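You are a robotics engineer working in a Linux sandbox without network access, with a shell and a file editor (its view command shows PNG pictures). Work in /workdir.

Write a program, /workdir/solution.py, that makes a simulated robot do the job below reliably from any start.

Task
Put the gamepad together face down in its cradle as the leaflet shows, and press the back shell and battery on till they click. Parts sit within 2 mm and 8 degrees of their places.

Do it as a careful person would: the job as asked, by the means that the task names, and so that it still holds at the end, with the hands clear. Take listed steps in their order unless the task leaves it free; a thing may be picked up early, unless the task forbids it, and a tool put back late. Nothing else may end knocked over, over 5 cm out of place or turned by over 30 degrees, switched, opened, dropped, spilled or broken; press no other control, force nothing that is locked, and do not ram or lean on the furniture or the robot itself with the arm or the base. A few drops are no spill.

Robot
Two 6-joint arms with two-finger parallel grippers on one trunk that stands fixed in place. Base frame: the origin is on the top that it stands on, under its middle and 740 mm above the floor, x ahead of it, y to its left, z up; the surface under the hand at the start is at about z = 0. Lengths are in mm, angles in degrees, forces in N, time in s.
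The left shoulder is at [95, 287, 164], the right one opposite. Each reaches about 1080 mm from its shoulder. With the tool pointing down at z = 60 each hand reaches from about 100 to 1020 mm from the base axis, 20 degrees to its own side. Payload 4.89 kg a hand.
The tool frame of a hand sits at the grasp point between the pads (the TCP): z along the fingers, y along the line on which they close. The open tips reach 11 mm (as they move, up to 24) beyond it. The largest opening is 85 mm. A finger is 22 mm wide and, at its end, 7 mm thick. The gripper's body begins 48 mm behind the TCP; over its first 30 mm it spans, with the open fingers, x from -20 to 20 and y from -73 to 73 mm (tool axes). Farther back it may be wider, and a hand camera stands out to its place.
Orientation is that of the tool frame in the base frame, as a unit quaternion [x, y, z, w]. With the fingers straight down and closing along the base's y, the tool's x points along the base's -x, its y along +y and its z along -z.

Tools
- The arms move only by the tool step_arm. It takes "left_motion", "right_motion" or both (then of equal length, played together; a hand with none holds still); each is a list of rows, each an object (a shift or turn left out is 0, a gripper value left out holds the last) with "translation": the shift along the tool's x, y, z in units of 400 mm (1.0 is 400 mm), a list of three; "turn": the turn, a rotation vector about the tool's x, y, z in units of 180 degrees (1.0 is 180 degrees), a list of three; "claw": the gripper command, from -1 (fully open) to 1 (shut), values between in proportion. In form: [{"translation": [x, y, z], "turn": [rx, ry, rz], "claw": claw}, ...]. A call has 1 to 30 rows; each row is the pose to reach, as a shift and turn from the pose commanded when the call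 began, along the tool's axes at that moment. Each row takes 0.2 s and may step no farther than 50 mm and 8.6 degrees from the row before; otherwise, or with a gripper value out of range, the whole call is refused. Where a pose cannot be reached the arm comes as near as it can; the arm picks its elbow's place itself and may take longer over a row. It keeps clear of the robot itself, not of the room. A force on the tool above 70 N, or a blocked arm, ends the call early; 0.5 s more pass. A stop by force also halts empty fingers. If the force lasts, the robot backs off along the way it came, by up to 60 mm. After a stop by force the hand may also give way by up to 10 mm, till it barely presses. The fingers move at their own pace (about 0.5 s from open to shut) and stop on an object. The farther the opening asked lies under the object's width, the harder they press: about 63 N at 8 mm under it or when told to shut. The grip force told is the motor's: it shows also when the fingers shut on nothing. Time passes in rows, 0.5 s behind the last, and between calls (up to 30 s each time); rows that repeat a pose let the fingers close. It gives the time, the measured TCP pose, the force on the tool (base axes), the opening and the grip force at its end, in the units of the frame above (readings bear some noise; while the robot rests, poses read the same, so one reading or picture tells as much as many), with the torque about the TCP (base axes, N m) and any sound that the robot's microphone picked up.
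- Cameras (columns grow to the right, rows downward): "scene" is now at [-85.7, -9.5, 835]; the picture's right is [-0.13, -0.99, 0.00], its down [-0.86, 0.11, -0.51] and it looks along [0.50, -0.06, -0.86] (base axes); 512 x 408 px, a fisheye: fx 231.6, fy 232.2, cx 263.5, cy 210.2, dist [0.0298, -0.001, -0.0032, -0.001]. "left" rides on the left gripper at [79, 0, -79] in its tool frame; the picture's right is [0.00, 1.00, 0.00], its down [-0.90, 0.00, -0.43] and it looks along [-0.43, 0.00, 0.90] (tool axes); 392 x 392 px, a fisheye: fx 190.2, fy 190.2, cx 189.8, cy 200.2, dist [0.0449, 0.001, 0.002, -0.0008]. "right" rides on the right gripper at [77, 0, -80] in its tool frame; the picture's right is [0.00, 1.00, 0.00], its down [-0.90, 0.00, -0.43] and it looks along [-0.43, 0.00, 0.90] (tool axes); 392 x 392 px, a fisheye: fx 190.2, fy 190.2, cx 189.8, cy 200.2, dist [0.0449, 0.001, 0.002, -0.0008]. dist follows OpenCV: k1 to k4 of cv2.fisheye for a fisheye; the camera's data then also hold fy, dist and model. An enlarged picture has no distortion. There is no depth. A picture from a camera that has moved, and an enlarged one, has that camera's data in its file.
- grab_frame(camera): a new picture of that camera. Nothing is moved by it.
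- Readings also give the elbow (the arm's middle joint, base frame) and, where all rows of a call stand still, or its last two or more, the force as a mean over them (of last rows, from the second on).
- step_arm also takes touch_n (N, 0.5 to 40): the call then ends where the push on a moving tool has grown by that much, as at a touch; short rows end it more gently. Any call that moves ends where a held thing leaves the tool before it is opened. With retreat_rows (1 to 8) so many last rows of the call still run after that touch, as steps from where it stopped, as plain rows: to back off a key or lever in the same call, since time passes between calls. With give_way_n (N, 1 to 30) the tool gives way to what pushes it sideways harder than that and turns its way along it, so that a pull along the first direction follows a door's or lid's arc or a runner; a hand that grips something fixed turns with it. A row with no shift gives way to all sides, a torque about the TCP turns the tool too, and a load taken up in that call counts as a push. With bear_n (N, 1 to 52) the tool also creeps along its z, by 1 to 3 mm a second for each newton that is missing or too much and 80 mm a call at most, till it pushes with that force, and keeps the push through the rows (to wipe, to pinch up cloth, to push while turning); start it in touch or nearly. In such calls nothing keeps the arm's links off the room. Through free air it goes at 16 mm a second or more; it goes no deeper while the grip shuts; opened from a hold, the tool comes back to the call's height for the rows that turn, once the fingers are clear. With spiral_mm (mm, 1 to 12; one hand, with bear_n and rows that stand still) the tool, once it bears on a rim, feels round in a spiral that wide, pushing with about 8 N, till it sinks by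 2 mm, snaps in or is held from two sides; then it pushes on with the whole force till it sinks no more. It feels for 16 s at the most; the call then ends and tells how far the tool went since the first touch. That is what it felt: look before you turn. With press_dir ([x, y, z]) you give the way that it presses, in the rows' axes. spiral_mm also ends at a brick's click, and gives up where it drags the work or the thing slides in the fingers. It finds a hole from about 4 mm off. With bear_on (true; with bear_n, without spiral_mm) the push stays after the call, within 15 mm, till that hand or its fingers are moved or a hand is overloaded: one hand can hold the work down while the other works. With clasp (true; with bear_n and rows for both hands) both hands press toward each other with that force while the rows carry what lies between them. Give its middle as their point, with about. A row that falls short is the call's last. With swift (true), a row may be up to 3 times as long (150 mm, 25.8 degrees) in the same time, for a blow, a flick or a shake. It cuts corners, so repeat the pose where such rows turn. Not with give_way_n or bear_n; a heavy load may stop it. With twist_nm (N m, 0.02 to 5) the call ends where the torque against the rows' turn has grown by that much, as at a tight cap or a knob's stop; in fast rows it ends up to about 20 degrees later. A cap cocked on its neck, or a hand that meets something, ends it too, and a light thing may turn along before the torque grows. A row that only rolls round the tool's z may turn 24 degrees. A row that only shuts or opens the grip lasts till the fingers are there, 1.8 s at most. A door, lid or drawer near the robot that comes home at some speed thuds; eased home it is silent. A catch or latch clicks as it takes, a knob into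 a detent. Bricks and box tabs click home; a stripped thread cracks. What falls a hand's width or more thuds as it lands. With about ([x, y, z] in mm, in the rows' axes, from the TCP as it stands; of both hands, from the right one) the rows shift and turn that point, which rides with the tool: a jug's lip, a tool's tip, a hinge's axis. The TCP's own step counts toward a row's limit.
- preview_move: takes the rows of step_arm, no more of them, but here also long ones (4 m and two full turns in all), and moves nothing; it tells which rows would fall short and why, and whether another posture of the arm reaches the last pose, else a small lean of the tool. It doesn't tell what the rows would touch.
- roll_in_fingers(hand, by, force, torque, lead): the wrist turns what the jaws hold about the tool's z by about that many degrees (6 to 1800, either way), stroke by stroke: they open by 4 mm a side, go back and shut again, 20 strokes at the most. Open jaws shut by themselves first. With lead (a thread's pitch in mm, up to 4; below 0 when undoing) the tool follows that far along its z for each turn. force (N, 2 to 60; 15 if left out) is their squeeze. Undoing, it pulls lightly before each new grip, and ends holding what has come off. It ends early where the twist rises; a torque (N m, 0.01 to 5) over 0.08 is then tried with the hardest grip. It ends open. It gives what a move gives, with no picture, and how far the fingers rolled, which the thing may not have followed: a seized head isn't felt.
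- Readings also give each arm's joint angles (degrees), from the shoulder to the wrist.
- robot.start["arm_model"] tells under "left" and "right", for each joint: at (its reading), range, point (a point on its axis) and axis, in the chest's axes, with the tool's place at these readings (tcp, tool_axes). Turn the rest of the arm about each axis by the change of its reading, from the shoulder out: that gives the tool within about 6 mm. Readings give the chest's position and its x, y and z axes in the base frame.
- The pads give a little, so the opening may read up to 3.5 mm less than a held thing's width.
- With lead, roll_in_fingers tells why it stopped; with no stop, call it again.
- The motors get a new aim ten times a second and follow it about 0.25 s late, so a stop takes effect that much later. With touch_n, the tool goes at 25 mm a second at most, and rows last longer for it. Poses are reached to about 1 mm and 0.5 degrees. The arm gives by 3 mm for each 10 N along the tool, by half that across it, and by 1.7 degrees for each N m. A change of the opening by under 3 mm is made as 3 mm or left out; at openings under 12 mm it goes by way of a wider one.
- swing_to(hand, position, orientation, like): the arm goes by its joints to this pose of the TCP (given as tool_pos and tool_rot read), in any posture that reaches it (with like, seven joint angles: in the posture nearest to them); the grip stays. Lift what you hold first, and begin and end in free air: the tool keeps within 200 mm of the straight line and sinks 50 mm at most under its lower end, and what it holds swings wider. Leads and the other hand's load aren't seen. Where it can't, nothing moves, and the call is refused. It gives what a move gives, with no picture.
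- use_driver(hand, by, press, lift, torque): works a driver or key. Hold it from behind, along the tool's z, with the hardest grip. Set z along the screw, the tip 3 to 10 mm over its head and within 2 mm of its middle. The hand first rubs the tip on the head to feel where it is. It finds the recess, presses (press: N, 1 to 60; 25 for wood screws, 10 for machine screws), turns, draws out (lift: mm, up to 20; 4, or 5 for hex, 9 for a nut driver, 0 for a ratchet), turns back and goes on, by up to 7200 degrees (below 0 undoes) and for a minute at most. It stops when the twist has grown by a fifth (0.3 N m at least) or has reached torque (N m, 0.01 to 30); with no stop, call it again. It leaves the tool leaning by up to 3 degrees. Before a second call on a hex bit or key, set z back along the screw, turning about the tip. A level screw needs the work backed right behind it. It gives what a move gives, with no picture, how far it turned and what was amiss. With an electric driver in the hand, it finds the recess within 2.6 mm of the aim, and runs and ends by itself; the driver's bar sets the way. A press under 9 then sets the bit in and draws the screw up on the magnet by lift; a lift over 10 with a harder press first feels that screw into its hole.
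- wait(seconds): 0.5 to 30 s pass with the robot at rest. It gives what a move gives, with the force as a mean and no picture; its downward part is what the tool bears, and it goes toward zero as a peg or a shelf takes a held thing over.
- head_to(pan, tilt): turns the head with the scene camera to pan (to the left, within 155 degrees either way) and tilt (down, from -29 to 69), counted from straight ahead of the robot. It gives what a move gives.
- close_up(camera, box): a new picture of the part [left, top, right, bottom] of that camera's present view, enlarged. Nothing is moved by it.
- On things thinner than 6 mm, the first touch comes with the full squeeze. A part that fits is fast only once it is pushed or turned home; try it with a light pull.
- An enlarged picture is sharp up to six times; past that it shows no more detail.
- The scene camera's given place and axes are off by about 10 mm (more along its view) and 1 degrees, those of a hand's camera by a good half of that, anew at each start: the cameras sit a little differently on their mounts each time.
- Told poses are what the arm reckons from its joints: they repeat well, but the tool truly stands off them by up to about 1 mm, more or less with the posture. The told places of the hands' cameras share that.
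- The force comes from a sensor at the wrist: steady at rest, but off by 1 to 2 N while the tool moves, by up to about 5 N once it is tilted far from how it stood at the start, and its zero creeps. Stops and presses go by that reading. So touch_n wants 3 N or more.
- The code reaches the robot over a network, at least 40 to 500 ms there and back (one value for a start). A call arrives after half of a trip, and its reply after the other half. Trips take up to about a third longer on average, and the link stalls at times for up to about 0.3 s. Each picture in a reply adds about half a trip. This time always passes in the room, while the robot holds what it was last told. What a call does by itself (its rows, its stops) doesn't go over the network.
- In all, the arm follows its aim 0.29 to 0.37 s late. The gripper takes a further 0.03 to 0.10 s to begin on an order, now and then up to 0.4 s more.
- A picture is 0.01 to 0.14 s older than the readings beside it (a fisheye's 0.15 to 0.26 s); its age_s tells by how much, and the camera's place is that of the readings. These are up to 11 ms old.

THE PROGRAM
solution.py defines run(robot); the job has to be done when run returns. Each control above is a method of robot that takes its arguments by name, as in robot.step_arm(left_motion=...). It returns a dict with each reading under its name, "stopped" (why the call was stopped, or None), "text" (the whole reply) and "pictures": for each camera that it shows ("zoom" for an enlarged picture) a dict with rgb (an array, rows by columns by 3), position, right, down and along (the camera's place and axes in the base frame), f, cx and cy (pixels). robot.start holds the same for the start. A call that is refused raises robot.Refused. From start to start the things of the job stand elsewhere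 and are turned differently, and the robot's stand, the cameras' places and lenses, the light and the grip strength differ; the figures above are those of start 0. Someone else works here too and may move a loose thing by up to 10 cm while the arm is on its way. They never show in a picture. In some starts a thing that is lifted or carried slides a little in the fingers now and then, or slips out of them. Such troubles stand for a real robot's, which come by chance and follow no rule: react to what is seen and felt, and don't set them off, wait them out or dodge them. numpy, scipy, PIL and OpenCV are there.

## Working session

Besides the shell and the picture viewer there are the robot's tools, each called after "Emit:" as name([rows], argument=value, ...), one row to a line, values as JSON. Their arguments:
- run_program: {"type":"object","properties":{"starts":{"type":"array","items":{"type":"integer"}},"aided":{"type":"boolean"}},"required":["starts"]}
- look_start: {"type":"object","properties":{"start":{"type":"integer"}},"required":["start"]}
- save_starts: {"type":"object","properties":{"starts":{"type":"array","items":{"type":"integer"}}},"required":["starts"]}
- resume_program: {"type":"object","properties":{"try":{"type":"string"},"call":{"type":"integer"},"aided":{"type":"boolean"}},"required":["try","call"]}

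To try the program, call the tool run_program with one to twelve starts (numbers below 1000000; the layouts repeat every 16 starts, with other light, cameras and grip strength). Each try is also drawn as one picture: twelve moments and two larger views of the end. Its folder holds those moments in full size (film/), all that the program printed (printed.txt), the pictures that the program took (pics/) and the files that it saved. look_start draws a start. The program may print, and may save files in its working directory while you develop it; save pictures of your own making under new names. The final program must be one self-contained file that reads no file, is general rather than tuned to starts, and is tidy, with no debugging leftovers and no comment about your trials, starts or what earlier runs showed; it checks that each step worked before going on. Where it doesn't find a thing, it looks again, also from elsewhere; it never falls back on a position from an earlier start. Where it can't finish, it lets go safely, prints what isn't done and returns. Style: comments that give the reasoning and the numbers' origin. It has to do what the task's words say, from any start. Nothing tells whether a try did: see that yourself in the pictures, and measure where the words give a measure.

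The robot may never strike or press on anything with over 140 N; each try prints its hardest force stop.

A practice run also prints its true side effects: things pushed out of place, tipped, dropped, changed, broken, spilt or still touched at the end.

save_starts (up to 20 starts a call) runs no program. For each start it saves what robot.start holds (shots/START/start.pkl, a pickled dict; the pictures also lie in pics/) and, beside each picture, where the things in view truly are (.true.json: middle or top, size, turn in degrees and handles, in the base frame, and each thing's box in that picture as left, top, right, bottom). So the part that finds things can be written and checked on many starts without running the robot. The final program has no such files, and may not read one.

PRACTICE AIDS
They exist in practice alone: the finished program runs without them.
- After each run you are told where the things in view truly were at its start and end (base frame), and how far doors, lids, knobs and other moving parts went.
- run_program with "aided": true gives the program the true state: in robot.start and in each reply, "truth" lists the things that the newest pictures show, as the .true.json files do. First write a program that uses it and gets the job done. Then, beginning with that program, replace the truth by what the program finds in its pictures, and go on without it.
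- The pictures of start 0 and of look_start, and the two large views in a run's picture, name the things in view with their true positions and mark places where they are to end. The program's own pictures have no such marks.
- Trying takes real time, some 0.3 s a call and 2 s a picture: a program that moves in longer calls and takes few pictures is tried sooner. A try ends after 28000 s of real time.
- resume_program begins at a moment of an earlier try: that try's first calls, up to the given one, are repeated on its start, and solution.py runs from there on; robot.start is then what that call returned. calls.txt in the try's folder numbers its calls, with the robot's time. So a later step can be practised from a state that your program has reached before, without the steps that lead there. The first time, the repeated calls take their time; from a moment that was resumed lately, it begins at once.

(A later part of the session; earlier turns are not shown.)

```bash
cd /workdir && cat src/d_arm.py
```

```text
# ---------------------------------------------------------------------------
# The arms
# ---------------------------------------------------------------------------

DOWN = np.diag([-1.0, 1.0, -1.0])    # fingers down, closing along y, camera on the robot's side
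ROW_MM, ROW_DEG = 40.0, 7.5          # under step_arm's limits of 50 mm and 8.6 degrees a row
HOVER_Z = 85.0                       # TCP height that keeps the finger tips over all that lies on the table
TRAVEL_Z = 110.0                     # TCP height that clears everything on the table but the leaflet
POLE_ROOM = 230.0                    # from this x on, the hand can turn without meeting the robot's pole
FOOT_ROOM = 250.0                    # nearer to the arm's foot, the raised hand gets caught beside its shoulder
TOUCH_N = 3.0                        # the least touch that the wrist's sensor tells from its own wander
AIMED_POINT = 11 * Z                 # the arm is steered by the open finger tips: turning about them is exact
CAMERA_AT = np.array([77.0, 0.0, -80.0])     # a hand camera's nominal place in tool axes,
CAMERA_LEAN = 25.5                           # and its lean toward the fingers


class Failed(Exception):
    """A step that could not be done."""


class Lost(Failed):
    """A part that no search has found, so that trying again is of no use."""


def tool_rotation(yaw, pitch=0.0):
    """Fingers down, turned by yaw; with pitch > 0 the camera's side is raised."""
    return rot(Z, yaw) @ rot(Y, pitch) @ DOWN


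def yaw_and_lean(R):
    """Splits a tool rotation into a turn about the vertical and the lean that remains."""
    lean = turn_onto(-Z, R[:, 2])
    yaw = heading((lean.T @ R @ DOWN)[:, 0])
    return yaw, rotvec(rot(Z, -yaw) @ R @ DOWN)


def straight(start, end, step=ROW_MM):
    """Poses on the straight way to end, at most one row apart."""
    turn = rotvec(end[:3, :3] @ start[:3, :3].T)
    shift = end[:3, 3] - start[:3, 3]
    count = int(np.ceil(max(np.linalg.norm(shift) / step, np.linalg.norm(turn) / ROW_DEG, 1)))
    return [pose(start[:3, 3] + shift * k / count, rot(turn * k / count) @ start[:3, :3])
            for k in range(1, count + 1)]


def through(*poses):
    """The rows from the first pose through the others."""
    return [T for a, b in zip(poses, poses[1:]) if not np.allclose(a, b, atol=1e-3) for T in straight(a, b)]


def clear_of_pole(T):
    """Whether the hand's corners keep off the robot's pole, which is 30 mm in radius over its foot."""
    corners = apply(T, [[0, 0, 0], [0, 60, -60], [0, -60, -60], [100, 0, -95], [-60, 0, -100], [0, 0, -160]])
    return np.linalg.norm(corners[:, :2], axis=1).min() > 45


class Chain:
    """An arm's kinematics, from the joint axes that the robot tells."""

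    def __init__(self, model, chest):
        turning = [k for k, axis in enumerate(model['axis']) if np.any(axis)]
        self.turning = turning
        self.zero = np.array(model['at'], float)[turning]
        self.limits = np.array(model['range'], float)[turning]
        self.points = apply(chest, model['point'])[turning]
        self.axes = unit(np.array(model['axis'])[turning] @ chest[:3, :3].T)
        axes = Rotation.from_matrix(np.array(model['tool_axes']).T).as_matrix()
        self.tool = chest @ pose(model['tcp'], axes)
        self.base = self.points[0] * [1, 1, 0]

    def forward(self, joints):
        """The tool's pose, and each joint's point and axis."""
        T, points, axes = np.eye(4), np.empty((6, 3)), np.empty((6, 3))
        for k in range(6):
            points[k], axes[k] = apply(T, self.points[k]), T[:3, :3] @ self.axes[k]
            R = cv2.Rodrigues(self.axes[k] * np.radians(joints[k] - self.zero[k]))[0]
            T = T @ pose(self.points[k] - R @ self.points[k], R)
        return T @ self.tool, points, axes

    def solve(self, target, joints):
        """The joints, near the given ones, that reach the target, with their points; else None."""
        for _ in range(12):
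            T, points, axes = self.forward(joints)
            turn = cv2.Rodrigues(target[:3, :3] @ T[:3, :3].T)[0].ravel()
            error = np.r_[target[:3, 3] - T[:3, 3], 200 * turn]
            if np.abs(error).max() < 1.0:
                inside = (joints > self.limits[:, 0] + 2) & (joints < self.limits[:, 1] - 2)
                return (joints, points) if inside.all() else None
            jacobian = np.vstack([np.cross(axes, T[:3, 3] - points).T, 200 * axes.T])
            step = np.degrees(np.linalg.solve(jacobian.T @ jacobian + np.eye(6), jacobian.T @ error))
            joints = joints + step * min(1.0, 25 / np.abs(step).max())
        return None


class Rig:
    """The robot with its latest readings, and what is known of the room."""

    def __init__(self, robot):
        self.robot = robot
        self.reading = robot.start
        self.snaps = 0            # how often a catch has been heard to take
        self.wall_y = -540.0      # until the cradle is found: a wall may stand this near the right arm's foot
        self.left, self.right = Arm(self, 'left'), Arm(self, 'right')

    def call(self, tool, **arguments):
        try:
            reply = getattr(self.robot, tool)(**arguments)
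        except self.robot.Refused as refusal:
            raise Failed('%s was refused: %s' % (tool, refusal)) from refusal
        if 'left_tool_pos' in reply:
            self.reading = reply
        heard = reply['text'].partition('heard:')[2]
        if heard: note('HEARD', heard)
        self.snaps += 'snap' in heard or 'click' in heard
        return reply


class Arm:
    def __init__(self, rig, side):
        self.rig, self.side = rig, side
        start = rig.robot.start
        chest = pose(start['chest position'], np.array(start['chest axes'], float).T)
        self.chain = Chain(start['arm_model'][side], chest)
        self.lens = start['pictures'][side]
        self.mount = pose(CAMERA_AT, rot(Y, -CAMERA_LEAN) @ rot(Z, 90))
        self.told_offsets = []
        self.correction = np.eye(4)
        self.white = np.full(3, 200.0)
        self.aim = self.pose    # the commanded pose, from which a call's rows are counted
        self.came_by = []

    @property
    def force(self):
        return np.array(self.read('force'), float)

    def read(self, name):
        return self.rig.reading[self.side + '_' + name]

    @property
    def pose(self):
        return pose(self.read('tool_pos'), Rotation.from_quat(self.read('tool_rot')).as_matrix())

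    @property
    def joints(self):
        return np.array(self.read('joint angles'), float)[self.chain.turning]

    @property
    def opening(self):
        return float(self.read('grip_width'))

    # Planning

    def trace(self, poses, joints=None):
        """The joints at the end of these poses; None if one is out of reach or too near the room."""
        joints = self.joints if joints is None else joints
        for T in poses:
            solved = self.chain.solve(T, joints)
            if solved is None or not self.clear_of_room(T, solved[1]):
                return None
            joints = solved[0]
        return joints

    def can_stand(self, T):
        """Whether some posture like the present one reaches T, clear of the room."""
        yaw, lean = yaw_and_lean(T[:3, :3])
        here = self.pose
        swing = wrap(heading(T[:3, 3] - self.chain.base) - heading(here[:3, 3] - self.chain.base))
        guess = self.joints + np.r_[swing, 0, 0, 0, 0, swing - yaw + yaw_and_lean(here[:3, :3])[0]]
        guess[5] = wrap(guess[5])
        return self.trace([T], guess) is not None

    def clear_of_room(self, T, points):
        # The joints' housings are 60 mm in radius; 25 mm more are kept free.
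        links = np.vstack([points[2:], points[2] + points[1] - points[0]])
        hand = apply(T, [[0, 0, 0], [0, 60, -60], [0, -60, -60], CAMERA_AT, [0, 0, -160]])
        if points[2:, 2].min() < 100 or links[:, 1].min() < self.rig.wall_y + 85 or hand[:, 1].min() < self.rig.wall_y + 50:
            return False
        # The leaflet leans back from x = 480 on the table to x = 650 at its top, 265 mm up.
        for spots, radius in ((hand, 25), (points[3:], 70)):
            if ((spots[:, 2] < 265 + radius) & (spots[:, 0] > 480 + 0.64 * spots[:, 2] - radius)).any():
                return False
        return True

    def sweep(self, start, end, whole_turns):
        """Poses on an arc round the arm's foot, so that the hand never cuts close to it."""
        a, b = start[:3, 3] - self.chain.base, end[:3, 3] - self.chain.base
        (yaw_a, lean_a), (yaw_b, lean_b) = yaw_and_lean(start[:3, :3]), yaw_and_lean(end[:3, :3])
        first = np.r_[np.hypot(*a[:2]), heading(a), a[2], yaw_a, lean_a]
        change = np.r_[np.hypot(*b[:2]), heading(b), b[2], yaw_b, lean_b] - first
        change[3] = wrap(change[3]) + 360 * whole_turns
        way = np.linalg.norm([change[0], np.radians(change[1]) * (first[0] + max(change[0], 0)), change[2]])
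        count = int(np.ceil(max(way / ROW_MM, np.linalg.norm(change[3:]) / ROW_DEG, 1)))
        steps = first + np.arange(1, count + 1)[:, None] / count * change
        return [pose(self.chain.base + rot(Z, s[1]) @ [s[0], 0, s[2]], rot(Z, s[3]) @ rot(s[4:]) @ DOWN)
                for s in steps]

    def routes(self, start, end, height):
        """Ways from start to end: up, over and down, with the hand turning either way round.

        Beside the robot's pole the hand has no room to turn, so there it may first go straight out ahead.
        """
        detours = (False, True) if min(start[0, 3], end[0, 3]) < POLE_ROOM else (False,)
        for lift in (0, 70, 160):
            over_start, over_end = (shifted(T, Z * max(0, height + lift - T[2, 3])) for T in (start, end))
            for detour in detours:
                out, back = (shifted(T, X * detour * max(0, POLE_ROOM - T[0, 3])) for T in (over_start, over_end))
                for whole_turns in (0, 1, -1):
                    yield (through(start, over_start, out) + self.sweep(out, back, whole_turns)
                           + through(back, over_end, end))

    def plan(self, end, then=(), opening=None, height=TRAVEL_Z):
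        """A way to end that the arm can go, and from which it can go on through the poses of then."""
        onward = through(end, *then)
        # Where the arm would meet the robot's body, it may first go back the way that it came.
        back = [shifted(T, Z * max(0, height - T[2, 3])) for T in [self.pose] + self.came_by[::-1]]
        for lead in ([self.pose], [self.pose] + back):
            routes = (through(*lead) + route for route in self.routes(lead[-1], end, height))
            routes = (route for route in routes if all(map(clear_of_pole, route)) and self.trace(route + onward) is not None)
            route = None
            for route in itertools.islice(routes, 3 if len(lead) == 1 else 1):
                if self.self_clear(route + onward, opening):
                    return route
            if route is None:
                break
        return None

    def self_clear(self, poses, opening=None):
        """Asks the robot whether it would meet itself or its stand on the way."""
        stride = int(np.ceil(len(poses) / 30))
        reply = self.rig.call('preview_move', **{self.side + '_motion': self.rows(poses[::-stride][::-1], opening)})
        return 'fall short' not in reply['text']

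    # Moving

    def rows(self, poses, opening=None):
        back, turn, rows = inv(self.aim), np.zeros(3), []
        for T in poses:
            # Past half a turn, the rotation vector has to go on growing rather than flip.
            short = rotvec((back @ T)[:3, :3])
            turn = min(short, short - 360 * unit(short), key=lambda v: np.linalg.norm(v - turn))
            rows.append({'translation': ((back @ T)[:3, 3] / 400).tolist(), 'turn': (turn / 180).tolist()})
        if opening is not None:
            for row in rows:
                row['claw'] = float(np.clip(1 - opening / 42.5, -1, 1))
        return rows

    def play(self, poses, opening=None, **options):
        """Goes through the poses; gives the reason if the robot stopped early."""
        while poses:
            # A call holds 30 rows, and a row's turn is counted from the call's start.
            count = 20 if len(poses) > 24 else len(poses)
            stopped = self.rig.call('step_arm', **{self.side + '_motion': self.rows(poses[:count], opening)}, **options)['stopped']
            reached, aim = self.pose, poses[count - 1]
            if stopped and 'as was asked' not in stopped: note('STOP', stopped[:150], shown(reached))
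            if stopped and "row's line" in stopped:
                aim = min(np.linspace(self.aim, aim, 200), key=lambda T: distance(T, reached))
            # After a press, a stop by force or a row that fell short, the command is where the tool stands.
            kept = 'bear_n' not in options and distance(aim, reached) < 2.5 and turn_between(aim, reached) < 1.5
            self.aim = aim if kept else reached
            if stopped:
                return stopped
            poses = poses[count:]
        return None

    def anchor(self):
        """Makes the commanded pose the measured one, so that the next short moves end as near their aims as can be."""
        self.aim = self.pose
        self.rig.call('swing_to', hand=self.side, position=self.read('tool_pos'), orientation=self.read('tool_rot'),
                      like=self.read('joint angles'))

    def poise(self, T, point, lean):
        """Goes to T. Poses are reached to half a millimetre each way; for this point (in tool axes), a slight lean makes that up."""
        self.move(T, step=8)
        self.anchor()
        pivot = apply(self.aim, AIMED_POINT)
        lever, miss = apply(self.aim, point) - pivot, apply(T, point) - apply(self.aim, point)
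        turn = np.degrees(np.cross(lever, miss - Z * (miss @ lever) / lever[2]) / (lever @ lever))
        self.move(nudged(self.aim, pivot, np.r_[0, 0, 0, unit(turn) * min(np.linalg.norm(turn), lean)]))

    def follow(self, poses, opening=None):
        """Goes through the poses in free air, and comes to rest so that a picture is of that place."""
        stopped = self.play(poses + poses[-1:] * 2, opening)
        if stopped:
            raise Failed(stopped)
        if np.linalg.norm(self.pose[:3, 3] - poses[-1][:3, 3]) > 8:
            raise Failed('the %s arm fell short of its aim' % self.side)

    def go(self, route, opening=None):
        self.came_by = route[-25:]
        self.follow(route, opening)

    def move(self, end, opening=None, step=ROW_MM):
        self.follow(straight(self.aim, end, step), opening)

    def travel(self, end, opening=None, height=TRAVEL_Z):
        route = self.plan(end, opening=opening, height=height)
        if route is None:
            raise Failed('no way for the %s arm' % self.side)
        self.go(route, opening)

    def touch_down(self, point, yaws, leeway):
        """Sets the shut finger tips on something whose top is within leeway of the point, in the first yaw that serves."""
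        for yaw in yaws:
            over, under = (pose(point + Z * (tip_depth(0) + rise), tool_rotation(yaw)) for rise in (leeway + 2, -leeway))
            route = self.can_stand(over) and self.plan(over, [under], 0, HOVER_Z)
            if route:
                self.go(route, 0)
                if not self.play(straight(over, under, 0.8) + [under], touch_n=TOUCH_N):
                    raise Failed('the fingers found nothing to touch')
                return
        raise Failed('no way for the %s arm' % self.side)

    def lift_off(self):
        """Rises after a press, which leaves the commanded pose as deep as the arm gave (up to 16 mm)."""
        self.play(straight(self.aim, shifted(self.aim, 45 * Z), 10) + [shifted(self.aim, 45 * Z)] * 2)
        self.anchor()
        self.move(self.aim, 45)

    def feel_height(self, point, yaws, leeway):
        self.touch_down(point, yaws, leeway)
        height = self.pose[2, 3] - tip_depth(0)
        self.move(shifted(self.aim, 40 * Z), 40)
        return height

    # The hand's camera

    def told_camera(self, data):
        axes = Rotation.from_matrix(np.stack([data['right'], data['down'], data['along']], 1)).as_matrix()
        return pose(data['position'], axes)

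    def picture(self, data):
        """The picture with its camera's true pose.

        The told camera pose is finer than the told tool pose, but stands off it by a fixed shift.
        """
        told = self.told_camera(data)
        self.told_offsets.append(told[:3, 3] - apply(self.pose, CAMERA_AT))
        told = shifted(told, -np.mean(self.told_offsets, 0))
        picture = Picture(data, told @ self.correction)
        picture.told, picture.white = told, self.white
        picture.tool, picture.opening = told @ inv(self.mount), self.opening
        return picture

    def grab(self):
        return self.picture(self.rig.call('grab_frame', camera=self.side)['pictures'][self.side])

    def zoom(self, points, margin=5.0):
        """An enlarged picture that holds these points, with a margin (mm) round them."""
        wide = Picture(self.lens, self.pose @ self.mount @ self.correction)
        points = np.atleast_2d(points)
        pixels = wide.project(points)
        size = np.array(wide.rgb.shape[1::-1])
        # Past six times an enlarged picture shows no more detail.
        half = np.ptp(pixels, axis=0).max() / 2 + margin * wide.f[0] / np.linalg.norm(points.mean(0) - wide.eye)
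        half = np.clip(half, size.min() / 12, size.min() / 2 - 1)
        centre = np.clip((pixels.min(0) + pixels.max(0)) / 2, half, size - half)
        box = [int(round(v)) for v in (*(centre - half), *(centre + half))]
        return self.picture(self.rig.call('close_up', camera=self.side, box=box)['pictures']['zoom'])

    def viewpoints(self, target, eye, yaws=None):
        """Tool poses with the camera at eye and the target well in view, those with the least turning first."""
        present = yaw_and_lean(self.pose[:3, :3])[0]
        found = []
        for yaw in (present + np.arange(-150, 181, 30) if yaws is None else yaws):
            for pitch in (0, 15, -15, 30, 45):
                R = tool_rotation(yaw, pitch)
                view = Picture(self.lens, pose(eye - R @ CAMERA_AT, R) @ self.mount)
                view.tool, view.opening = view.camera @ inv(self.mount), self.opening
                off_axis = angle_between(target - eye, view.camera[:3, 2])
                ring = target + np.c_[circle(0, 0, 22)[::4], np.zeros(9)]
                roomy = view.tool[2, 3] > HOVER_Z and np.linalg.norm((view.tool[:3, 3] - self.chain.base)[:2]) > FOOT_ROOM
                if off_axis < 38 and roomy and not view.behind_hand(ring).any():
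                    found.append((abs(wrap(yaw - present)) + abs(pitch) + off_axis ** 2 / 30, view.tool))
        return [T for _, T in sorted(found, key=lambda pair: pair[0])]

    def look_from(self, target, eye, yaws=None):
        """Takes the camera to eye, facing the target. Tells whether the arm could get there."""
        tried = 0
        for T in self.viewpoints(target, eye, yaws):
            if self.can_stand(T):
                route = self.plan(T, height=HOVER_Z)
                if route:
                    self.go(route)
                    return True
                tried += 1
                if tried == 4:
                    break
        return False

    def park(self):
        """Swings the arm round its foot to behind the robot, where its elbow and shoulder are out of the way."""
        outward = 1 if self.side == 'left' else -1
        place = self.chain.base + rot(Z, 140 * outward) @ [400, 0, 400]
        self.travel(pose(place, tool_rotation(140 * outward)), height=400)
```

```bash
cd /workdir && cat src/e_bench.py src/f_grasp.py
```

```text
# ---------------------------------------------------------------------------
# The bench: the cradle, the cameras' true places, and where the parts lie
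# ---------------------------------------------------------------------------

def spot_cradle(picture):
    """A rough pose of the cradle: the blue frame of its size that the picture shows in front of the leaflet."""
    low, cell = np.array([100.0, -450.0]), 2.0
    image, shown = from_above(picture, low, (480, 450), BOARD_TOP + 15, cell)
    r, g, b = np.moveaxis(image.astype(float) + 10, -1, 0)
    blue = cv2.morphologyEx((shown & (b > 1.3 * r) & (b > 1.1 * g)).astype(np.uint8), cv2.MORPH_CLOSE, np.ones((3, 3)))
    for contour in cv2.findContours(blue, cv2.RETR_EXTERNAL, cv2.CHAIN_APPROX_NONE)[0]:
        corners = cv2.boxPoints(cv2.minAreaRect(contour))[:, ::-1] * cell + low
        short, long = sorted([corners[1] - corners[0], corners[2] - corners[1]], key=np.linalg.norm)
        if 80 < np.linalg.norm(short) < 125 and 150 < np.linalg.norm(long) < 205:
            return flat(*corners.mean(0), BOARD_TOP, wrap(heading(long) + 90, 180))
    return None


def find_cradle(rig):
    arm = rig.right
    for y in (0, -130, 130):
        arm.travel(pose((380, y, 260), tool_rotation(0, 10)), 85, height=260)
        T = spot_cradle(arm.grab())
        if T is not None:
            picture = arm.zoom(apply(T, CRADLE.corners), 30)
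            guesses = [T @ flat(0, 0, 0, turn + side) for turn in (-6, -3, 0, 3, 6) for side in (0, 180)]
            return search_pose([picture], CRADLE, guesses, grid_of(20, 2, (-16, -8, 0, 8, 16)), 3.0)[0].T
    raise Failed('the cradle is not to be seen')


def calibrate(arm, T):
    """Learns the hand camera's true place from views of the cradle, whose pose it gives."""
    middle = apply(T, CRADLE.middle)
    pictures, correction = [], np.eye(4)
    for yaw, azimuth, tilt in ((0, 180, 25), (0, 0, 15), (-60, 60, 25), (60, 270, 30), (120, 250, 20), (180, 0, 30), (180, 120, 15)):
        if not arm.look_from(middle, middle + 215 * bearing(azimuth, tilt), [yaw]):
            continue
        picture = arm.zoom(apply(T, CRADLE.corners), 10)
        # Seen from each place by itself, the cradle gives the camera's place there.
        picture.camera = picture.told @ correction
        seen = search_pose([picture], CRADLE, [T], grid_of(14, 1.5, (-12, -6, 0, 6, 12)), 2.0)[0]
        seen = fit_pose([picture], CRADLE, seen.T)
        if seen.support > 0.22:
            pictures.append((picture, inv(seen.T) @ picture.camera))
            correction, T = reconcile(pictures, T)
    if len(pictures) < 4:
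        raise Failed('the %s camera could not be calibrated' % arm.side)
    # Pictures hardly tell how far the camera sits behind the finger tips; a touch on the cradle's floor does.
    floor = apply(T, [10, 0, CRADLE_FLOOR])
    yaw = yaw_and_lean(arm.pose[:3, :3])[0]
    correction, T = reconcile(pictures, T, arm.feel_height(floor, yaw + np.array([0, -40, 40, -80, 80]), 7) - CRADLE_FLOOR)
    arm.correction, T = fit_camera([picture for picture, _ in pictures], CRADLE, T, correction)
    return T


def reconcile(pictures, T, felt=None):
    """The camera's correction and the cradle's pose that best agree with where each view put the camera."""
    def misses(x):
        correction, place = pose(x[:3], rot(x[3:6])), flat(*x[6:])
        offs = [apply(picture.told @ correction @ inv(seen), CRADLE.corners[:8]) - apply(place, CRADLE.corners[:8])
                for picture, seen in pictures]
        # The mounts are told to be some 6 mm and 0.6 degrees off.
        return np.r_[np.ravel(offs), x[:3] / 6, x[3:6] / 0.6, (x[8] - BOARD_TOP) / 3 if felt is None else (x[8] - felt) / 0.01]

    x = least_squares(misses, np.r_[np.zeros(6), T[:3, 3], heading(T[:3, 0])]).x
    return pose(x[:3], rot(x[3:6])), flat(*x[6:])


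def table_white(pictures):
    """The colour that the camera gives to the pale table and shells: the brighter of the greyish pixels."""
    pixels = np.vstack([picture.rgb.reshape(-1, 3) for picture in pictures]).astype(float)
    pixels = pixels[(pixels.max(1) < 250) & (pixels.min(1) > 0.6 * pixels.max(1))]
    return np.median(pixels[pixels.sum(1) >= np.percentile(pixels.sum(1), 60)], 0)


class Terrain:
    """The heights of the things round a place."""

    CELL, HALF = 0.5, 180.0

    def __init__(self, centre, things):
        self.low = np.asarray(centre[:2]) - self.HALF
        self.height = np.zeros((int(2 * self.HALF / self.CELL),) * 2, np.float32)
        slices = []
        for solid, T in things:
            for outline, z0, z1, holes in solid.prisms:
                for z in [z1] if tilt_of(T) < 3 else np.linspace(z0, z1, int(z1 - z0) + 2):
                    slices.append([apply(T, np.c_[contour, np.full(len(contour), z)]) for contour in [outline, *holes]])
        for contours in sorted(slices, key=lambda contours: contours[0][:, 2].max()):
            cells = [np.round((c[:, 1::-1] - self.low[::-1]) / self.CELL * 8).astype(np.int32) for c in contours]
            cv2.fillPoly(self.height, cells, float(contours[0][:, 2].max()), shift=3)

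    def cells(self, points):
        cells = np.clip((points[..., :2] - self.low) / self.CELL + 0.5, 0, len(self.height) - 1).astype(np.int32)
        return cells[..., 0], cells[..., 1]

    def at(self, points):
        return self.height[self.cells(points)]

    def raised(self, points):
        """A copy in which the ground reaches up to these points."""
        other = copy.copy(self)
        other.height = self.height.copy()
        np.maximum.at(other.height, self.cells(points), points[:, 2])
        return other

    def widened(self, margin, higher=0.0):
        other = copy.copy(self)
        size = 2 * int(round(margin / self.CELL)) + 1
        other.height = cv2.dilate(self.height, cv2.getStructuringElement(cv2.MORPH_ELLIPSE, (size, size))) + higher
        return other

    def gaps(self, poses, points):
        """For each pose, how far these points of the posed thing stay over the ground."""
        world = points @ np.swapaxes(poses[:, :3, :3], 1, 2) + poses[:, None, :3, 3]
        return (world[..., 2] - self.at(world)).min(1)


class Sighting:
    """A part's pose, and points in the things that stand round it."""

    def __init__(self, T, clutter):
        self.T, self.clutter = T, clutter


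class Bench:
    """What stands where, and the search for the parts."""

    # The middles of the survey's views from the kit board's middle, and the sides from which they
    # are first taken: the board's edges then hide nothing that lies against them.
    SURVEY = ((25, -220, 90), (25, 10, 180), (25, 240, 90), (-225, 240, 270), (-225, 10, 90), (-225, -220, 90))
    POLE = Solid([(circle(0, 0, 46), 0, 60), (circle(0, 0, 32), 60, 500)], 20.0, 5.0)
    FOOT = Solid([(circle(0, 0, 90), 0, 25), (circle(0, 0, 68), 25, 240)], 20.0, 5.0)
    TUB = Solid([(rectangle(-122, 62, 351, 540), 0, 50)], 20.0, 5.0)    # the rag tub beside the kit board

    def __init__(self, rig):
        self.arm = rig.right
        rough = find_cradle(rig)
        rig.wall_y = rough[1, 3] - 630    # the side wall stands 330 mm from the kit board's end
        self.cradle = calibrate(self.arm, rough)
        self.board = self.cradle @ flat(65, 0, -BOARD_TOP)
        self.posts = [(self.POLE, np.eye(4)), (self.TUB, self.board)]
        self.posts += [(self.FOOT, pose(arm.chain.base)) for arm in (rig.left, rig.right)]
        self.nest = flat(0, 0, 13)                   # the face shell's pose on the cradle's ledge,
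        self.shell = self.cradle @ self.nest         # and in the base frame as the arm last saw it
        self.fitted = []                             # solids in the gamepad so far, in the face shell's frame
        self.surveys, self.views, self.vacated, self.leads, self.passed_over = 0, [], [], {}, {}

    def gamepad(self):
        return [(solid, self.shell @ T) for solid, T in self.fitted]

    def things(self):
        return [(BOARD, self.board), (CRADLE, self.cradle)] + self.posts + self.gamepad()

    def near(self, point, reach=60.0):
        """The known things that may hide something at this point."""
        return [(solid, T) for solid, T in self.things()
                if np.linalg.norm(apply(T, solid.middle) - point) < solid.radius + reach]

    def in_sight(self, eye, target):
        ring = target + np.c_[circle(0, 0, 10)[::6], np.zeros(6)]
        return not any(solid.hides(apply(inv(T), ring), apply(inv(T), eye)).any() for solid, T in self.posts)

    def survey(self):
        """Looks over the whole work place, each time from other sides."""
        shots = []
        for x, y, side in self.SURVEY:
            centre = apply(self.board, [x, y, 5])
            sides = [side + 120 * self.surveys + turn for turn in (0, 180, 90, 270)]
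            if any(self.arm.look_from(centre, centre + 340 * bearing(side, 22)) for side in sides):
                shots.append((self.arm.zoom(centre + np.c_[rectangle(-130, 130, -130, 130), np.zeros(4)]), centre))
        if not self.surveys:
            self.arm.white[:] = table_white([picture for picture, _ in shots[:3]])
        self.views = [Overhead(picture, centre, 150, self.board) for picture, centre in shots]
        self.surveys += 1
        self.vacated, self.leads = [], {}
        keep('survey', self)

    def likely_spots(self, kind):
        """Where the survey shows something like this part, the most like it first."""
        # At first the cradle is passed over; later a part may have fallen into it.
        known = self.posts + self.vacated + ([(CRADLE, self.cradle)] + self.gamepad() if self.surveys < 2 else self.gamepad()[1:])
        blur, leads = (2.0 if kind.small else 3.5), []
        for view in self.views:
            for spot in view.spots(kind, known):
                x, y, _ = apply(inv(self.board), [*spot, 0])
                if x < 170 and abs(y) < 365:
                    level = BOARD_TOP * (abs(x) < 130 and abs(y) < 300) + 0.7 * kind.stand
                    guesses = [lying_at(kind.solid, R, spot, level) for roll in kind.rolls for R in kind.attitudes(roll)]
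                    shifts = grid_of(14 if kind.small else 35, blur)
                    rough = search_pose([view.source], kind.solid, guesses, shifts, blur, colours=kind.colours)[0]
                    fit = fit_pose([view.source], kind.solid, rough.T, LYING, (3.0, 2.0, 1.0, 0.6))
                    middle = apply(fit.T, kind.solid.middle)
                    doubted = any(np.linalg.norm((middle - other)[:2]) < 12 for other in self.passed_over.get(kind, ()))
                    leads.append((judged([view.source], kind, fit).score + view.stands_alone(kind, fit.T) - 0.3 * doubted, middle))
        return spread([middle for _, middle in sorted(leads, key=lambda lead: -lead[0])], 14)

    def find(self, kind, last_seen=None):
        """Finds a loose part of this kind: where it was last seen, else by the survey, else by new ones."""
        sighting = self.examine(kind, last_seen) if last_seen is not None else None
        for search, tries in enumerate((5, 6, 8, 8, 8)):
            if sighting:
                break
            if search or not self.views or last_seen is not None:
                self.survey()
            if kind not in self.leads:
                self.leads[kind] = self.likely_spots(kind)
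            leads = self.leads[kind]
            while leads and tries and not sighting:
                spot = leads.pop(0)
                if all(np.linalg.norm((apply(T, solid.middle) - spot)[:2]) > 10 for solid, T in self.vacated):
                    sighting, tries = self.examine(kind, spot), tries - 1
                    self.passed_over.setdefault(kind, []).extend([] if sighting else [spot])
        if not sighting:
            raise Lost('the %s is not to be found' % kind.name)
        self.vacated.append((kind.solid, sighting.T))
        return sighting

    def look_round(self, spot, distance, margin):
        """Pictures of the spot from three sides."""
        inward = heading(apply(self.board, [-20, -50, 0]) - spot)
        pictures = []
        for side in (-80, 0, 80, 180, 130, -130, 40, -40):
            eyes = [spot + distance * bearing(inward + side, tilt) for tilt in (32, 15)]
            if any(self.in_sight(eye, spot) and self.arm.look_from(spot, eye) for eye in eyes):
                pictures.append(self.arm.zoom(spot, margin))
                if len(pictures) == 3:
                    break
        return pictures

    def examine(self, kind, spot):
        """Looks closely whether a loose part of this kind lies at the spot."""
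        radius = kind.solid.radius
        pictures = self.look_round(spot, 195 if kind.small else 260, radius + 28)
        if len(pictures) < 2:
            return None
        heights = Terrain(spot, self.things()).at(spot + grid_of(radius + 12, 2)).round()
        levels, counts = np.unique(heights[heights < 48], return_counts=True)
        levels = list(levels[counts > 0.04 * len(heights)][:4]) or [0.0]
        uneven = len(levels) > 1
        levels += [BOARD_TOP + kind.stand] * (kind.stand > 0)
        others = self.near(spot)
        fit = recognise(pictures, kind, spot, 14, levels, others)
        if fit.share < 0.55 and (uneven or fit.inside > 0.4):
            fit = max(fit, recognise(pictures, kind, spot, 14, levels, others, leaning=True), key=lambda fit: fit.score)
        note('examine', kind.name, spot.round(), '->', shown(fit.T), 'support %.2f inside %.2f score %.2f' % (fit.support, fit.inside, fit.score))
        keep('examine', self, pictures, kind, spot, fit.T)
        if not self.convincing(pictures, kind, fit, others):
            return None
        T = kind.upright(fit.T)
        if kind is PAD and not shows_pills(pictures, T):
            T = T @ pose((0, 0, 2.9), rot(X, 180))
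        return Sighting(T, self.clutter(pictures, kind, T))

    def convincing(self, pictures, kind, fit, others):
        """Whether the fit shows a loose part of this kind, and not one that is much like it."""
        middle = apply(fit.T, kind.solid.middle)
        # The arm's error differs from view to view, so each picture may shift the part a little.
        share = np.mean([refit([picture], kind.solid, fit.T, doubt(0.3, 0.3), others).share for picture in pictures])
        core = apply(fit.T, (kind.solid.middle + kind.solid.points) / 2)
        sunk = np.any([core[:, 2] < -2] + [solid.contains(apply(inv(T), core)) for solid, T in others], 0).mean()
        note('  share %.2f sunk %.2f' % (share, sunk))
        if share < 0.42 or fit.inside < 0.4 or sunk > 0.5:
            return False
        if any(solid is kind.solid and np.linalg.norm(apply(T, solid.middle) - middle) < 5 for solid, T in self.gamepad()):
            return False
        if kind.solid is BUTTON and any(colour_match(pictures, other, fit.T)[0] > fit.inside for other in BUTTONS.values()):
            return False
        rivals = {MOTOR: [BUTTONS['white']], BUTTONS['white']: [MOTOR], STRIP: [MOTOR]}.get(kind, [])
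        level = apply(fit.T, kind.solid.corners)[:, 2].min()
        return all(recognise(pictures, rival, middle, 8, [level], others).support < fit.support for rival in rivals)

    def clutter(self, pictures, kind, T):
        """Points round a part at which every picture shows something other than the ground or the part."""
        middle = apply(T, kind.solid.middle)
        reach = int(kind.solid.radius + 35)
        ground = BOARD_TOP * (np.abs(apply(inv(self.board), middle)[:2]) < [130, 300]).all()
        points = middle * [1, 1, 0] + grid_of(reach, 1, ground + np.array([4, 9, 14, 19]))
        filled, empty = np.zeros(len(points), int), np.zeros(len(points), bool)
        for picture in pictures:
            view = Overhead(picture, middle, reach + 15, self.board)
            cells = view.cells(points)
            telling, foreign = view.without(view.shown, [(kind.solid, T)])[cells], view.foreign[cells]
            filled += telling & foreign
            empty |= telling & ~foreign
        return points[(filled >= 2) & ~empty] + 2 * Z

    def free_spots(self, origin):
        """Places on the kit board with room to set a part down, those near the origin first."""
        spots = apply(self.board, [[x, y, BOARD_TOP] for x in range(-90, 91, 15) for y in range(-90, 256, 15)])
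        room = np.full(len(spots), np.inf)
        for view in self.views:
            taken = view.without(view.odd, self.vacated)
            away = cv2.distanceTransform((~taken).astype(np.uint8), cv2.DIST_L2, 3)[view.cells(spots)]
            room = np.where(view.inside(view.project(spots)), np.minimum(room, away), room)
        merit = np.minimum(np.nan_to_num(room, posinf=0), 50) - 0.03 * np.linalg.norm(spots - origin, axis=1)
        return spread(spots[np.argsort(-merit)], 35)[:4]


# ---------------------------------------------------------------------------
# Choosing a grip that suits both where a part lies and where it is to go
# ---------------------------------------------------------------------------

PICK_GAPE = 7.0      # how much wider than the part the fingers come down on it,
RELEASE_GAPE = 3.5   # and how much wider they open in the shell, where there is little room
STANDOFF = 40.0      # from this far back along the fingers the hand looks once more and goes in
MAX_LEAN = 58.0      # beyond this lean the hand's back would meet the table


def box_skin(low, high, spacing):
    axes = [np.linspace(a, b, int(np.ceil((b - a) / spacing)) + 1) for a, b in zip(low, high)]
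    points = np.stack(np.meshgrid(*axes), -1).reshape(-1, 3)
    return points[((points == low) | (points == high)).any(1)]


@functools.lru_cache(maxsize=None)
def hand_skin(narrow, wide):
    """Points on the hand while its opening goes from narrow to wide: dense on the finger tips."""
    points = [box_skin(low, high, 14) for low, high in BODY_BOXES]
    for opening in (narrow, wide):
        for low, high in finger_boxes(opening):
            points.append(box_skin(low, high, 7 if high[2] > -40 else 12))
            if high[2] > 0:
                points.append(box_skin(np.r_[low[:2], high[2] - 4], high, 2))
    return np.vstack(points)


class Grasp:
    """A way to hold a part: the tool's pose in the part's frame."""

    def __init__(self, T, width, depth=0.0, cost=0.0):
        self.T, self.width, self.depth, self.cost = T, width, depth, cost


def grasps_of(kind, angles):
    """Grips at each of the part's pinches, with the hand turned by these angles about the line of closing."""
    sides = (0, 180) if kind.spins % 2 else (0,)
    for pinch, angle, side in itertools.product(kind.pinches, angles, sides):
        R = rot(Y, angle) @ rot(Z, side) @ DOWN
        patch, tip = pinch.patch @ R, tip_depth(pinch.width - 1)
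        wider = apply(inv(pinch.frame), kind.solid.points)
        wider = wider[np.abs(wider[:, 1]) > pinch.width / 2 + 0.6] @ R
        for depth, offset in itertools.product(kind.depths, pinch.offsets):
            origin = np.array([patch[:, 0].mean() + offset, 0, patch[:, 2].min() + depth - tip])
            spots = patch - origin
            held = spots[(np.abs(spots[:, 0]) < 10) & (spots[:, 2] <= tip)]
            in_the_way = (np.abs(wider[:, 0] - origin[0]) < 12) & (wider[:, 2] - origin[2] < tip + 0.8)
            if len(held) < 9 or np.ptp(held, axis=0).max() < 1.5 or in_the_way.any():
                continue
            # A deep hold in the pads' middle is the surest.
            cost = pinch.cost + 9 / min(depth, 7) + 0.015 * offset ** 2 + 0.2 * (1 - len(held) / len(patch))
            yield Grasp(pinch.frame @ pose(R @ origin, R), pinch.width, depth, cost)


def leans(poses):
    return np.degrees(np.arccos(np.clip(-poses[:, 2, 2], -1, 1)))


def lifts(ground, tools, width):
    """How far over these poses the tool has to stay for the opening fingers to touch nothing."""
    return np.maximum(0.5 - ground.gaps(tools, hand_skin(width, width + RELEASE_GAPE)), 0)


class Goal:
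    """Poses that a part may be put in, the ground there, and how far over them the part may be let go."""

    def __init__(self, poses, terrain, drop, costs=0.0):
        self.poses, self.drop, self.costs = np.array(poses), drop, np.broadcast_to(costs, len(poses))
        self.tight, self.roomy = terrain.widened(0.5), terrain.widened(1.5)

    def options(self, grasp):
        """The tool's poses that put the part there in this grip, with their costs, the cheapest first."""
        tools = self.poses @ grasp.T
        k = np.nonzero(leans(tools) < MAX_LEAN)[0]
        needed = lifts(self.tight, tools[k], grasp.width)
        k, needed = k[needed <= self.drop], needed[needed <= self.drop]
        ample = np.minimum(lifts(self.roomy, tools[k], grasp.width), 8)
        costs = self.costs[k] + 0.07 * leans(tools[k]) + 0.25 * (needed + ample)
        return [(costs[n], tools[k[n]]) for n in np.argsort(costs)]


class Transfer:
    """A grip with the tool's poses for taking the part and for putting it down."""

    def __init__(self, cost, grasp, take, puts):
        self.cost, self.grasp, self.take, self.puts = cost, grasp, take, puts


def transfers(kind, sighting, terrain, goal, present):
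    """The ways to bring the part to the goal in one grip, the best first."""
    places = np.array([sighting.T @ S for S in kind.symmetries])
    hard, soft = terrain.widened(1.5), terrain.raised(sighting.clutter).widened(3.0)
    level = tilt_of(sighting.T) < 5 and all(min(tilt_of(T), 180 - tilt_of(T)) < 5 for T in goal.poses)
    found = []
    for grasp in grasps_of(kind, (0, -8, 8, -16, 16, -26, 26) if level else range(-180, 180, 10)):
        tools = places @ grasp.T
        # The line of closing has to be near level for both fingers to clear the ground.
        tools = tools[(leans(tools) < MAX_LEAN) & (np.abs(tools[:, 2, 1]) < 0.6)]
        skin = hand_skin(grasp.width, grasp.width + PICK_GAPE)
        if not len(tools) or leans(goal.poses @ grasp.T).min() >= MAX_LEAN:
            continue
        rooms = hard.gaps(tools, skin)
        tools, rooms = tools[rooms > -0.3], rooms[rooms > -0.3]
        puts = goal.options(grasp) if len(tools) else []
        for tool, room, gap in zip(tools, rooms, soft.gaps(tools, skin) if puts else ()):
            turn = np.linalg.norm(rotvec(tool[:3, :3] @ present[:3, :3].T))
            # Grips in which the fingers may graze the ground come after all others.
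            cost = (grasp.cost + puts[0][0] + 0.04 * leans(tool[None])[0] + np.clip(2 - gap, 0, 5) + turn / 600
                    + 10 * (room < 0.8))
            found.append(Transfer(cost, grasp, tool, [T for _, T in puts]))
    return sorted(found, key=lambda transfer: transfer.cost)


def rolled(*angles):
    """The attitudes of a part that is turned about its y by these angles, either way."""
    return [rot(Y, sign * angle) for angle in angles for sign in ((1, -1) if angle else (1,))]


def roomier(kind, sighting, terrain):
    """The least shift and turn about its middle that gives the fingers room to take the part from above; else None."""
    T, solid = sighting.T, kind.solid
    middle, width = apply(T, solid.middle), round(solid.high[1] - solid.low[1])
    grip = pose(np.r_[middle[:2], apply(T, solid.corners)[:, 2].max() - 6 + tip_depth(width)], tool_rotation(heading(T[:3, 1]) - 90))
    fingers = hand_skin(width, width + PICK_GAPE)
    fingers, core = fingers[fingers[:, 2] > -75], solid.middle + 0.85 * (solid.corners - solid.middle)
    moves = sorted((np.r_[shift, 0, 0, turn] for shift in grid_of(28, 4) for turn in range(-90, 91, 15)),
                   key=lambda move: np.linalg.norm(move[:3]) + abs(move[5]) / 5)
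    terrain = terrain.raised(sighting.clutter)
    for margin in (7.0, 4.0):
        ground = terrain.widened(margin)
        for move in moves:
            if np.linalg.norm(move[:3]) >= 4 and ground.gaps(nudged(grip, middle, move)[None], fingers)[0] > 0:
                if terrain.gaps(np.array(dragged(T, middle, move)), core).min() > -1:
                    return move
    return None


def dragged(T, pivot, move):
    """The poses of a drag: the shift comes first, to make room for the turn."""
    return [nudged(T, pivot, np.r_[move[:3] * min(1, 2.5 * k), move[3:] * k]) for k in np.linspace(0, 1, 19)[1:]]
```

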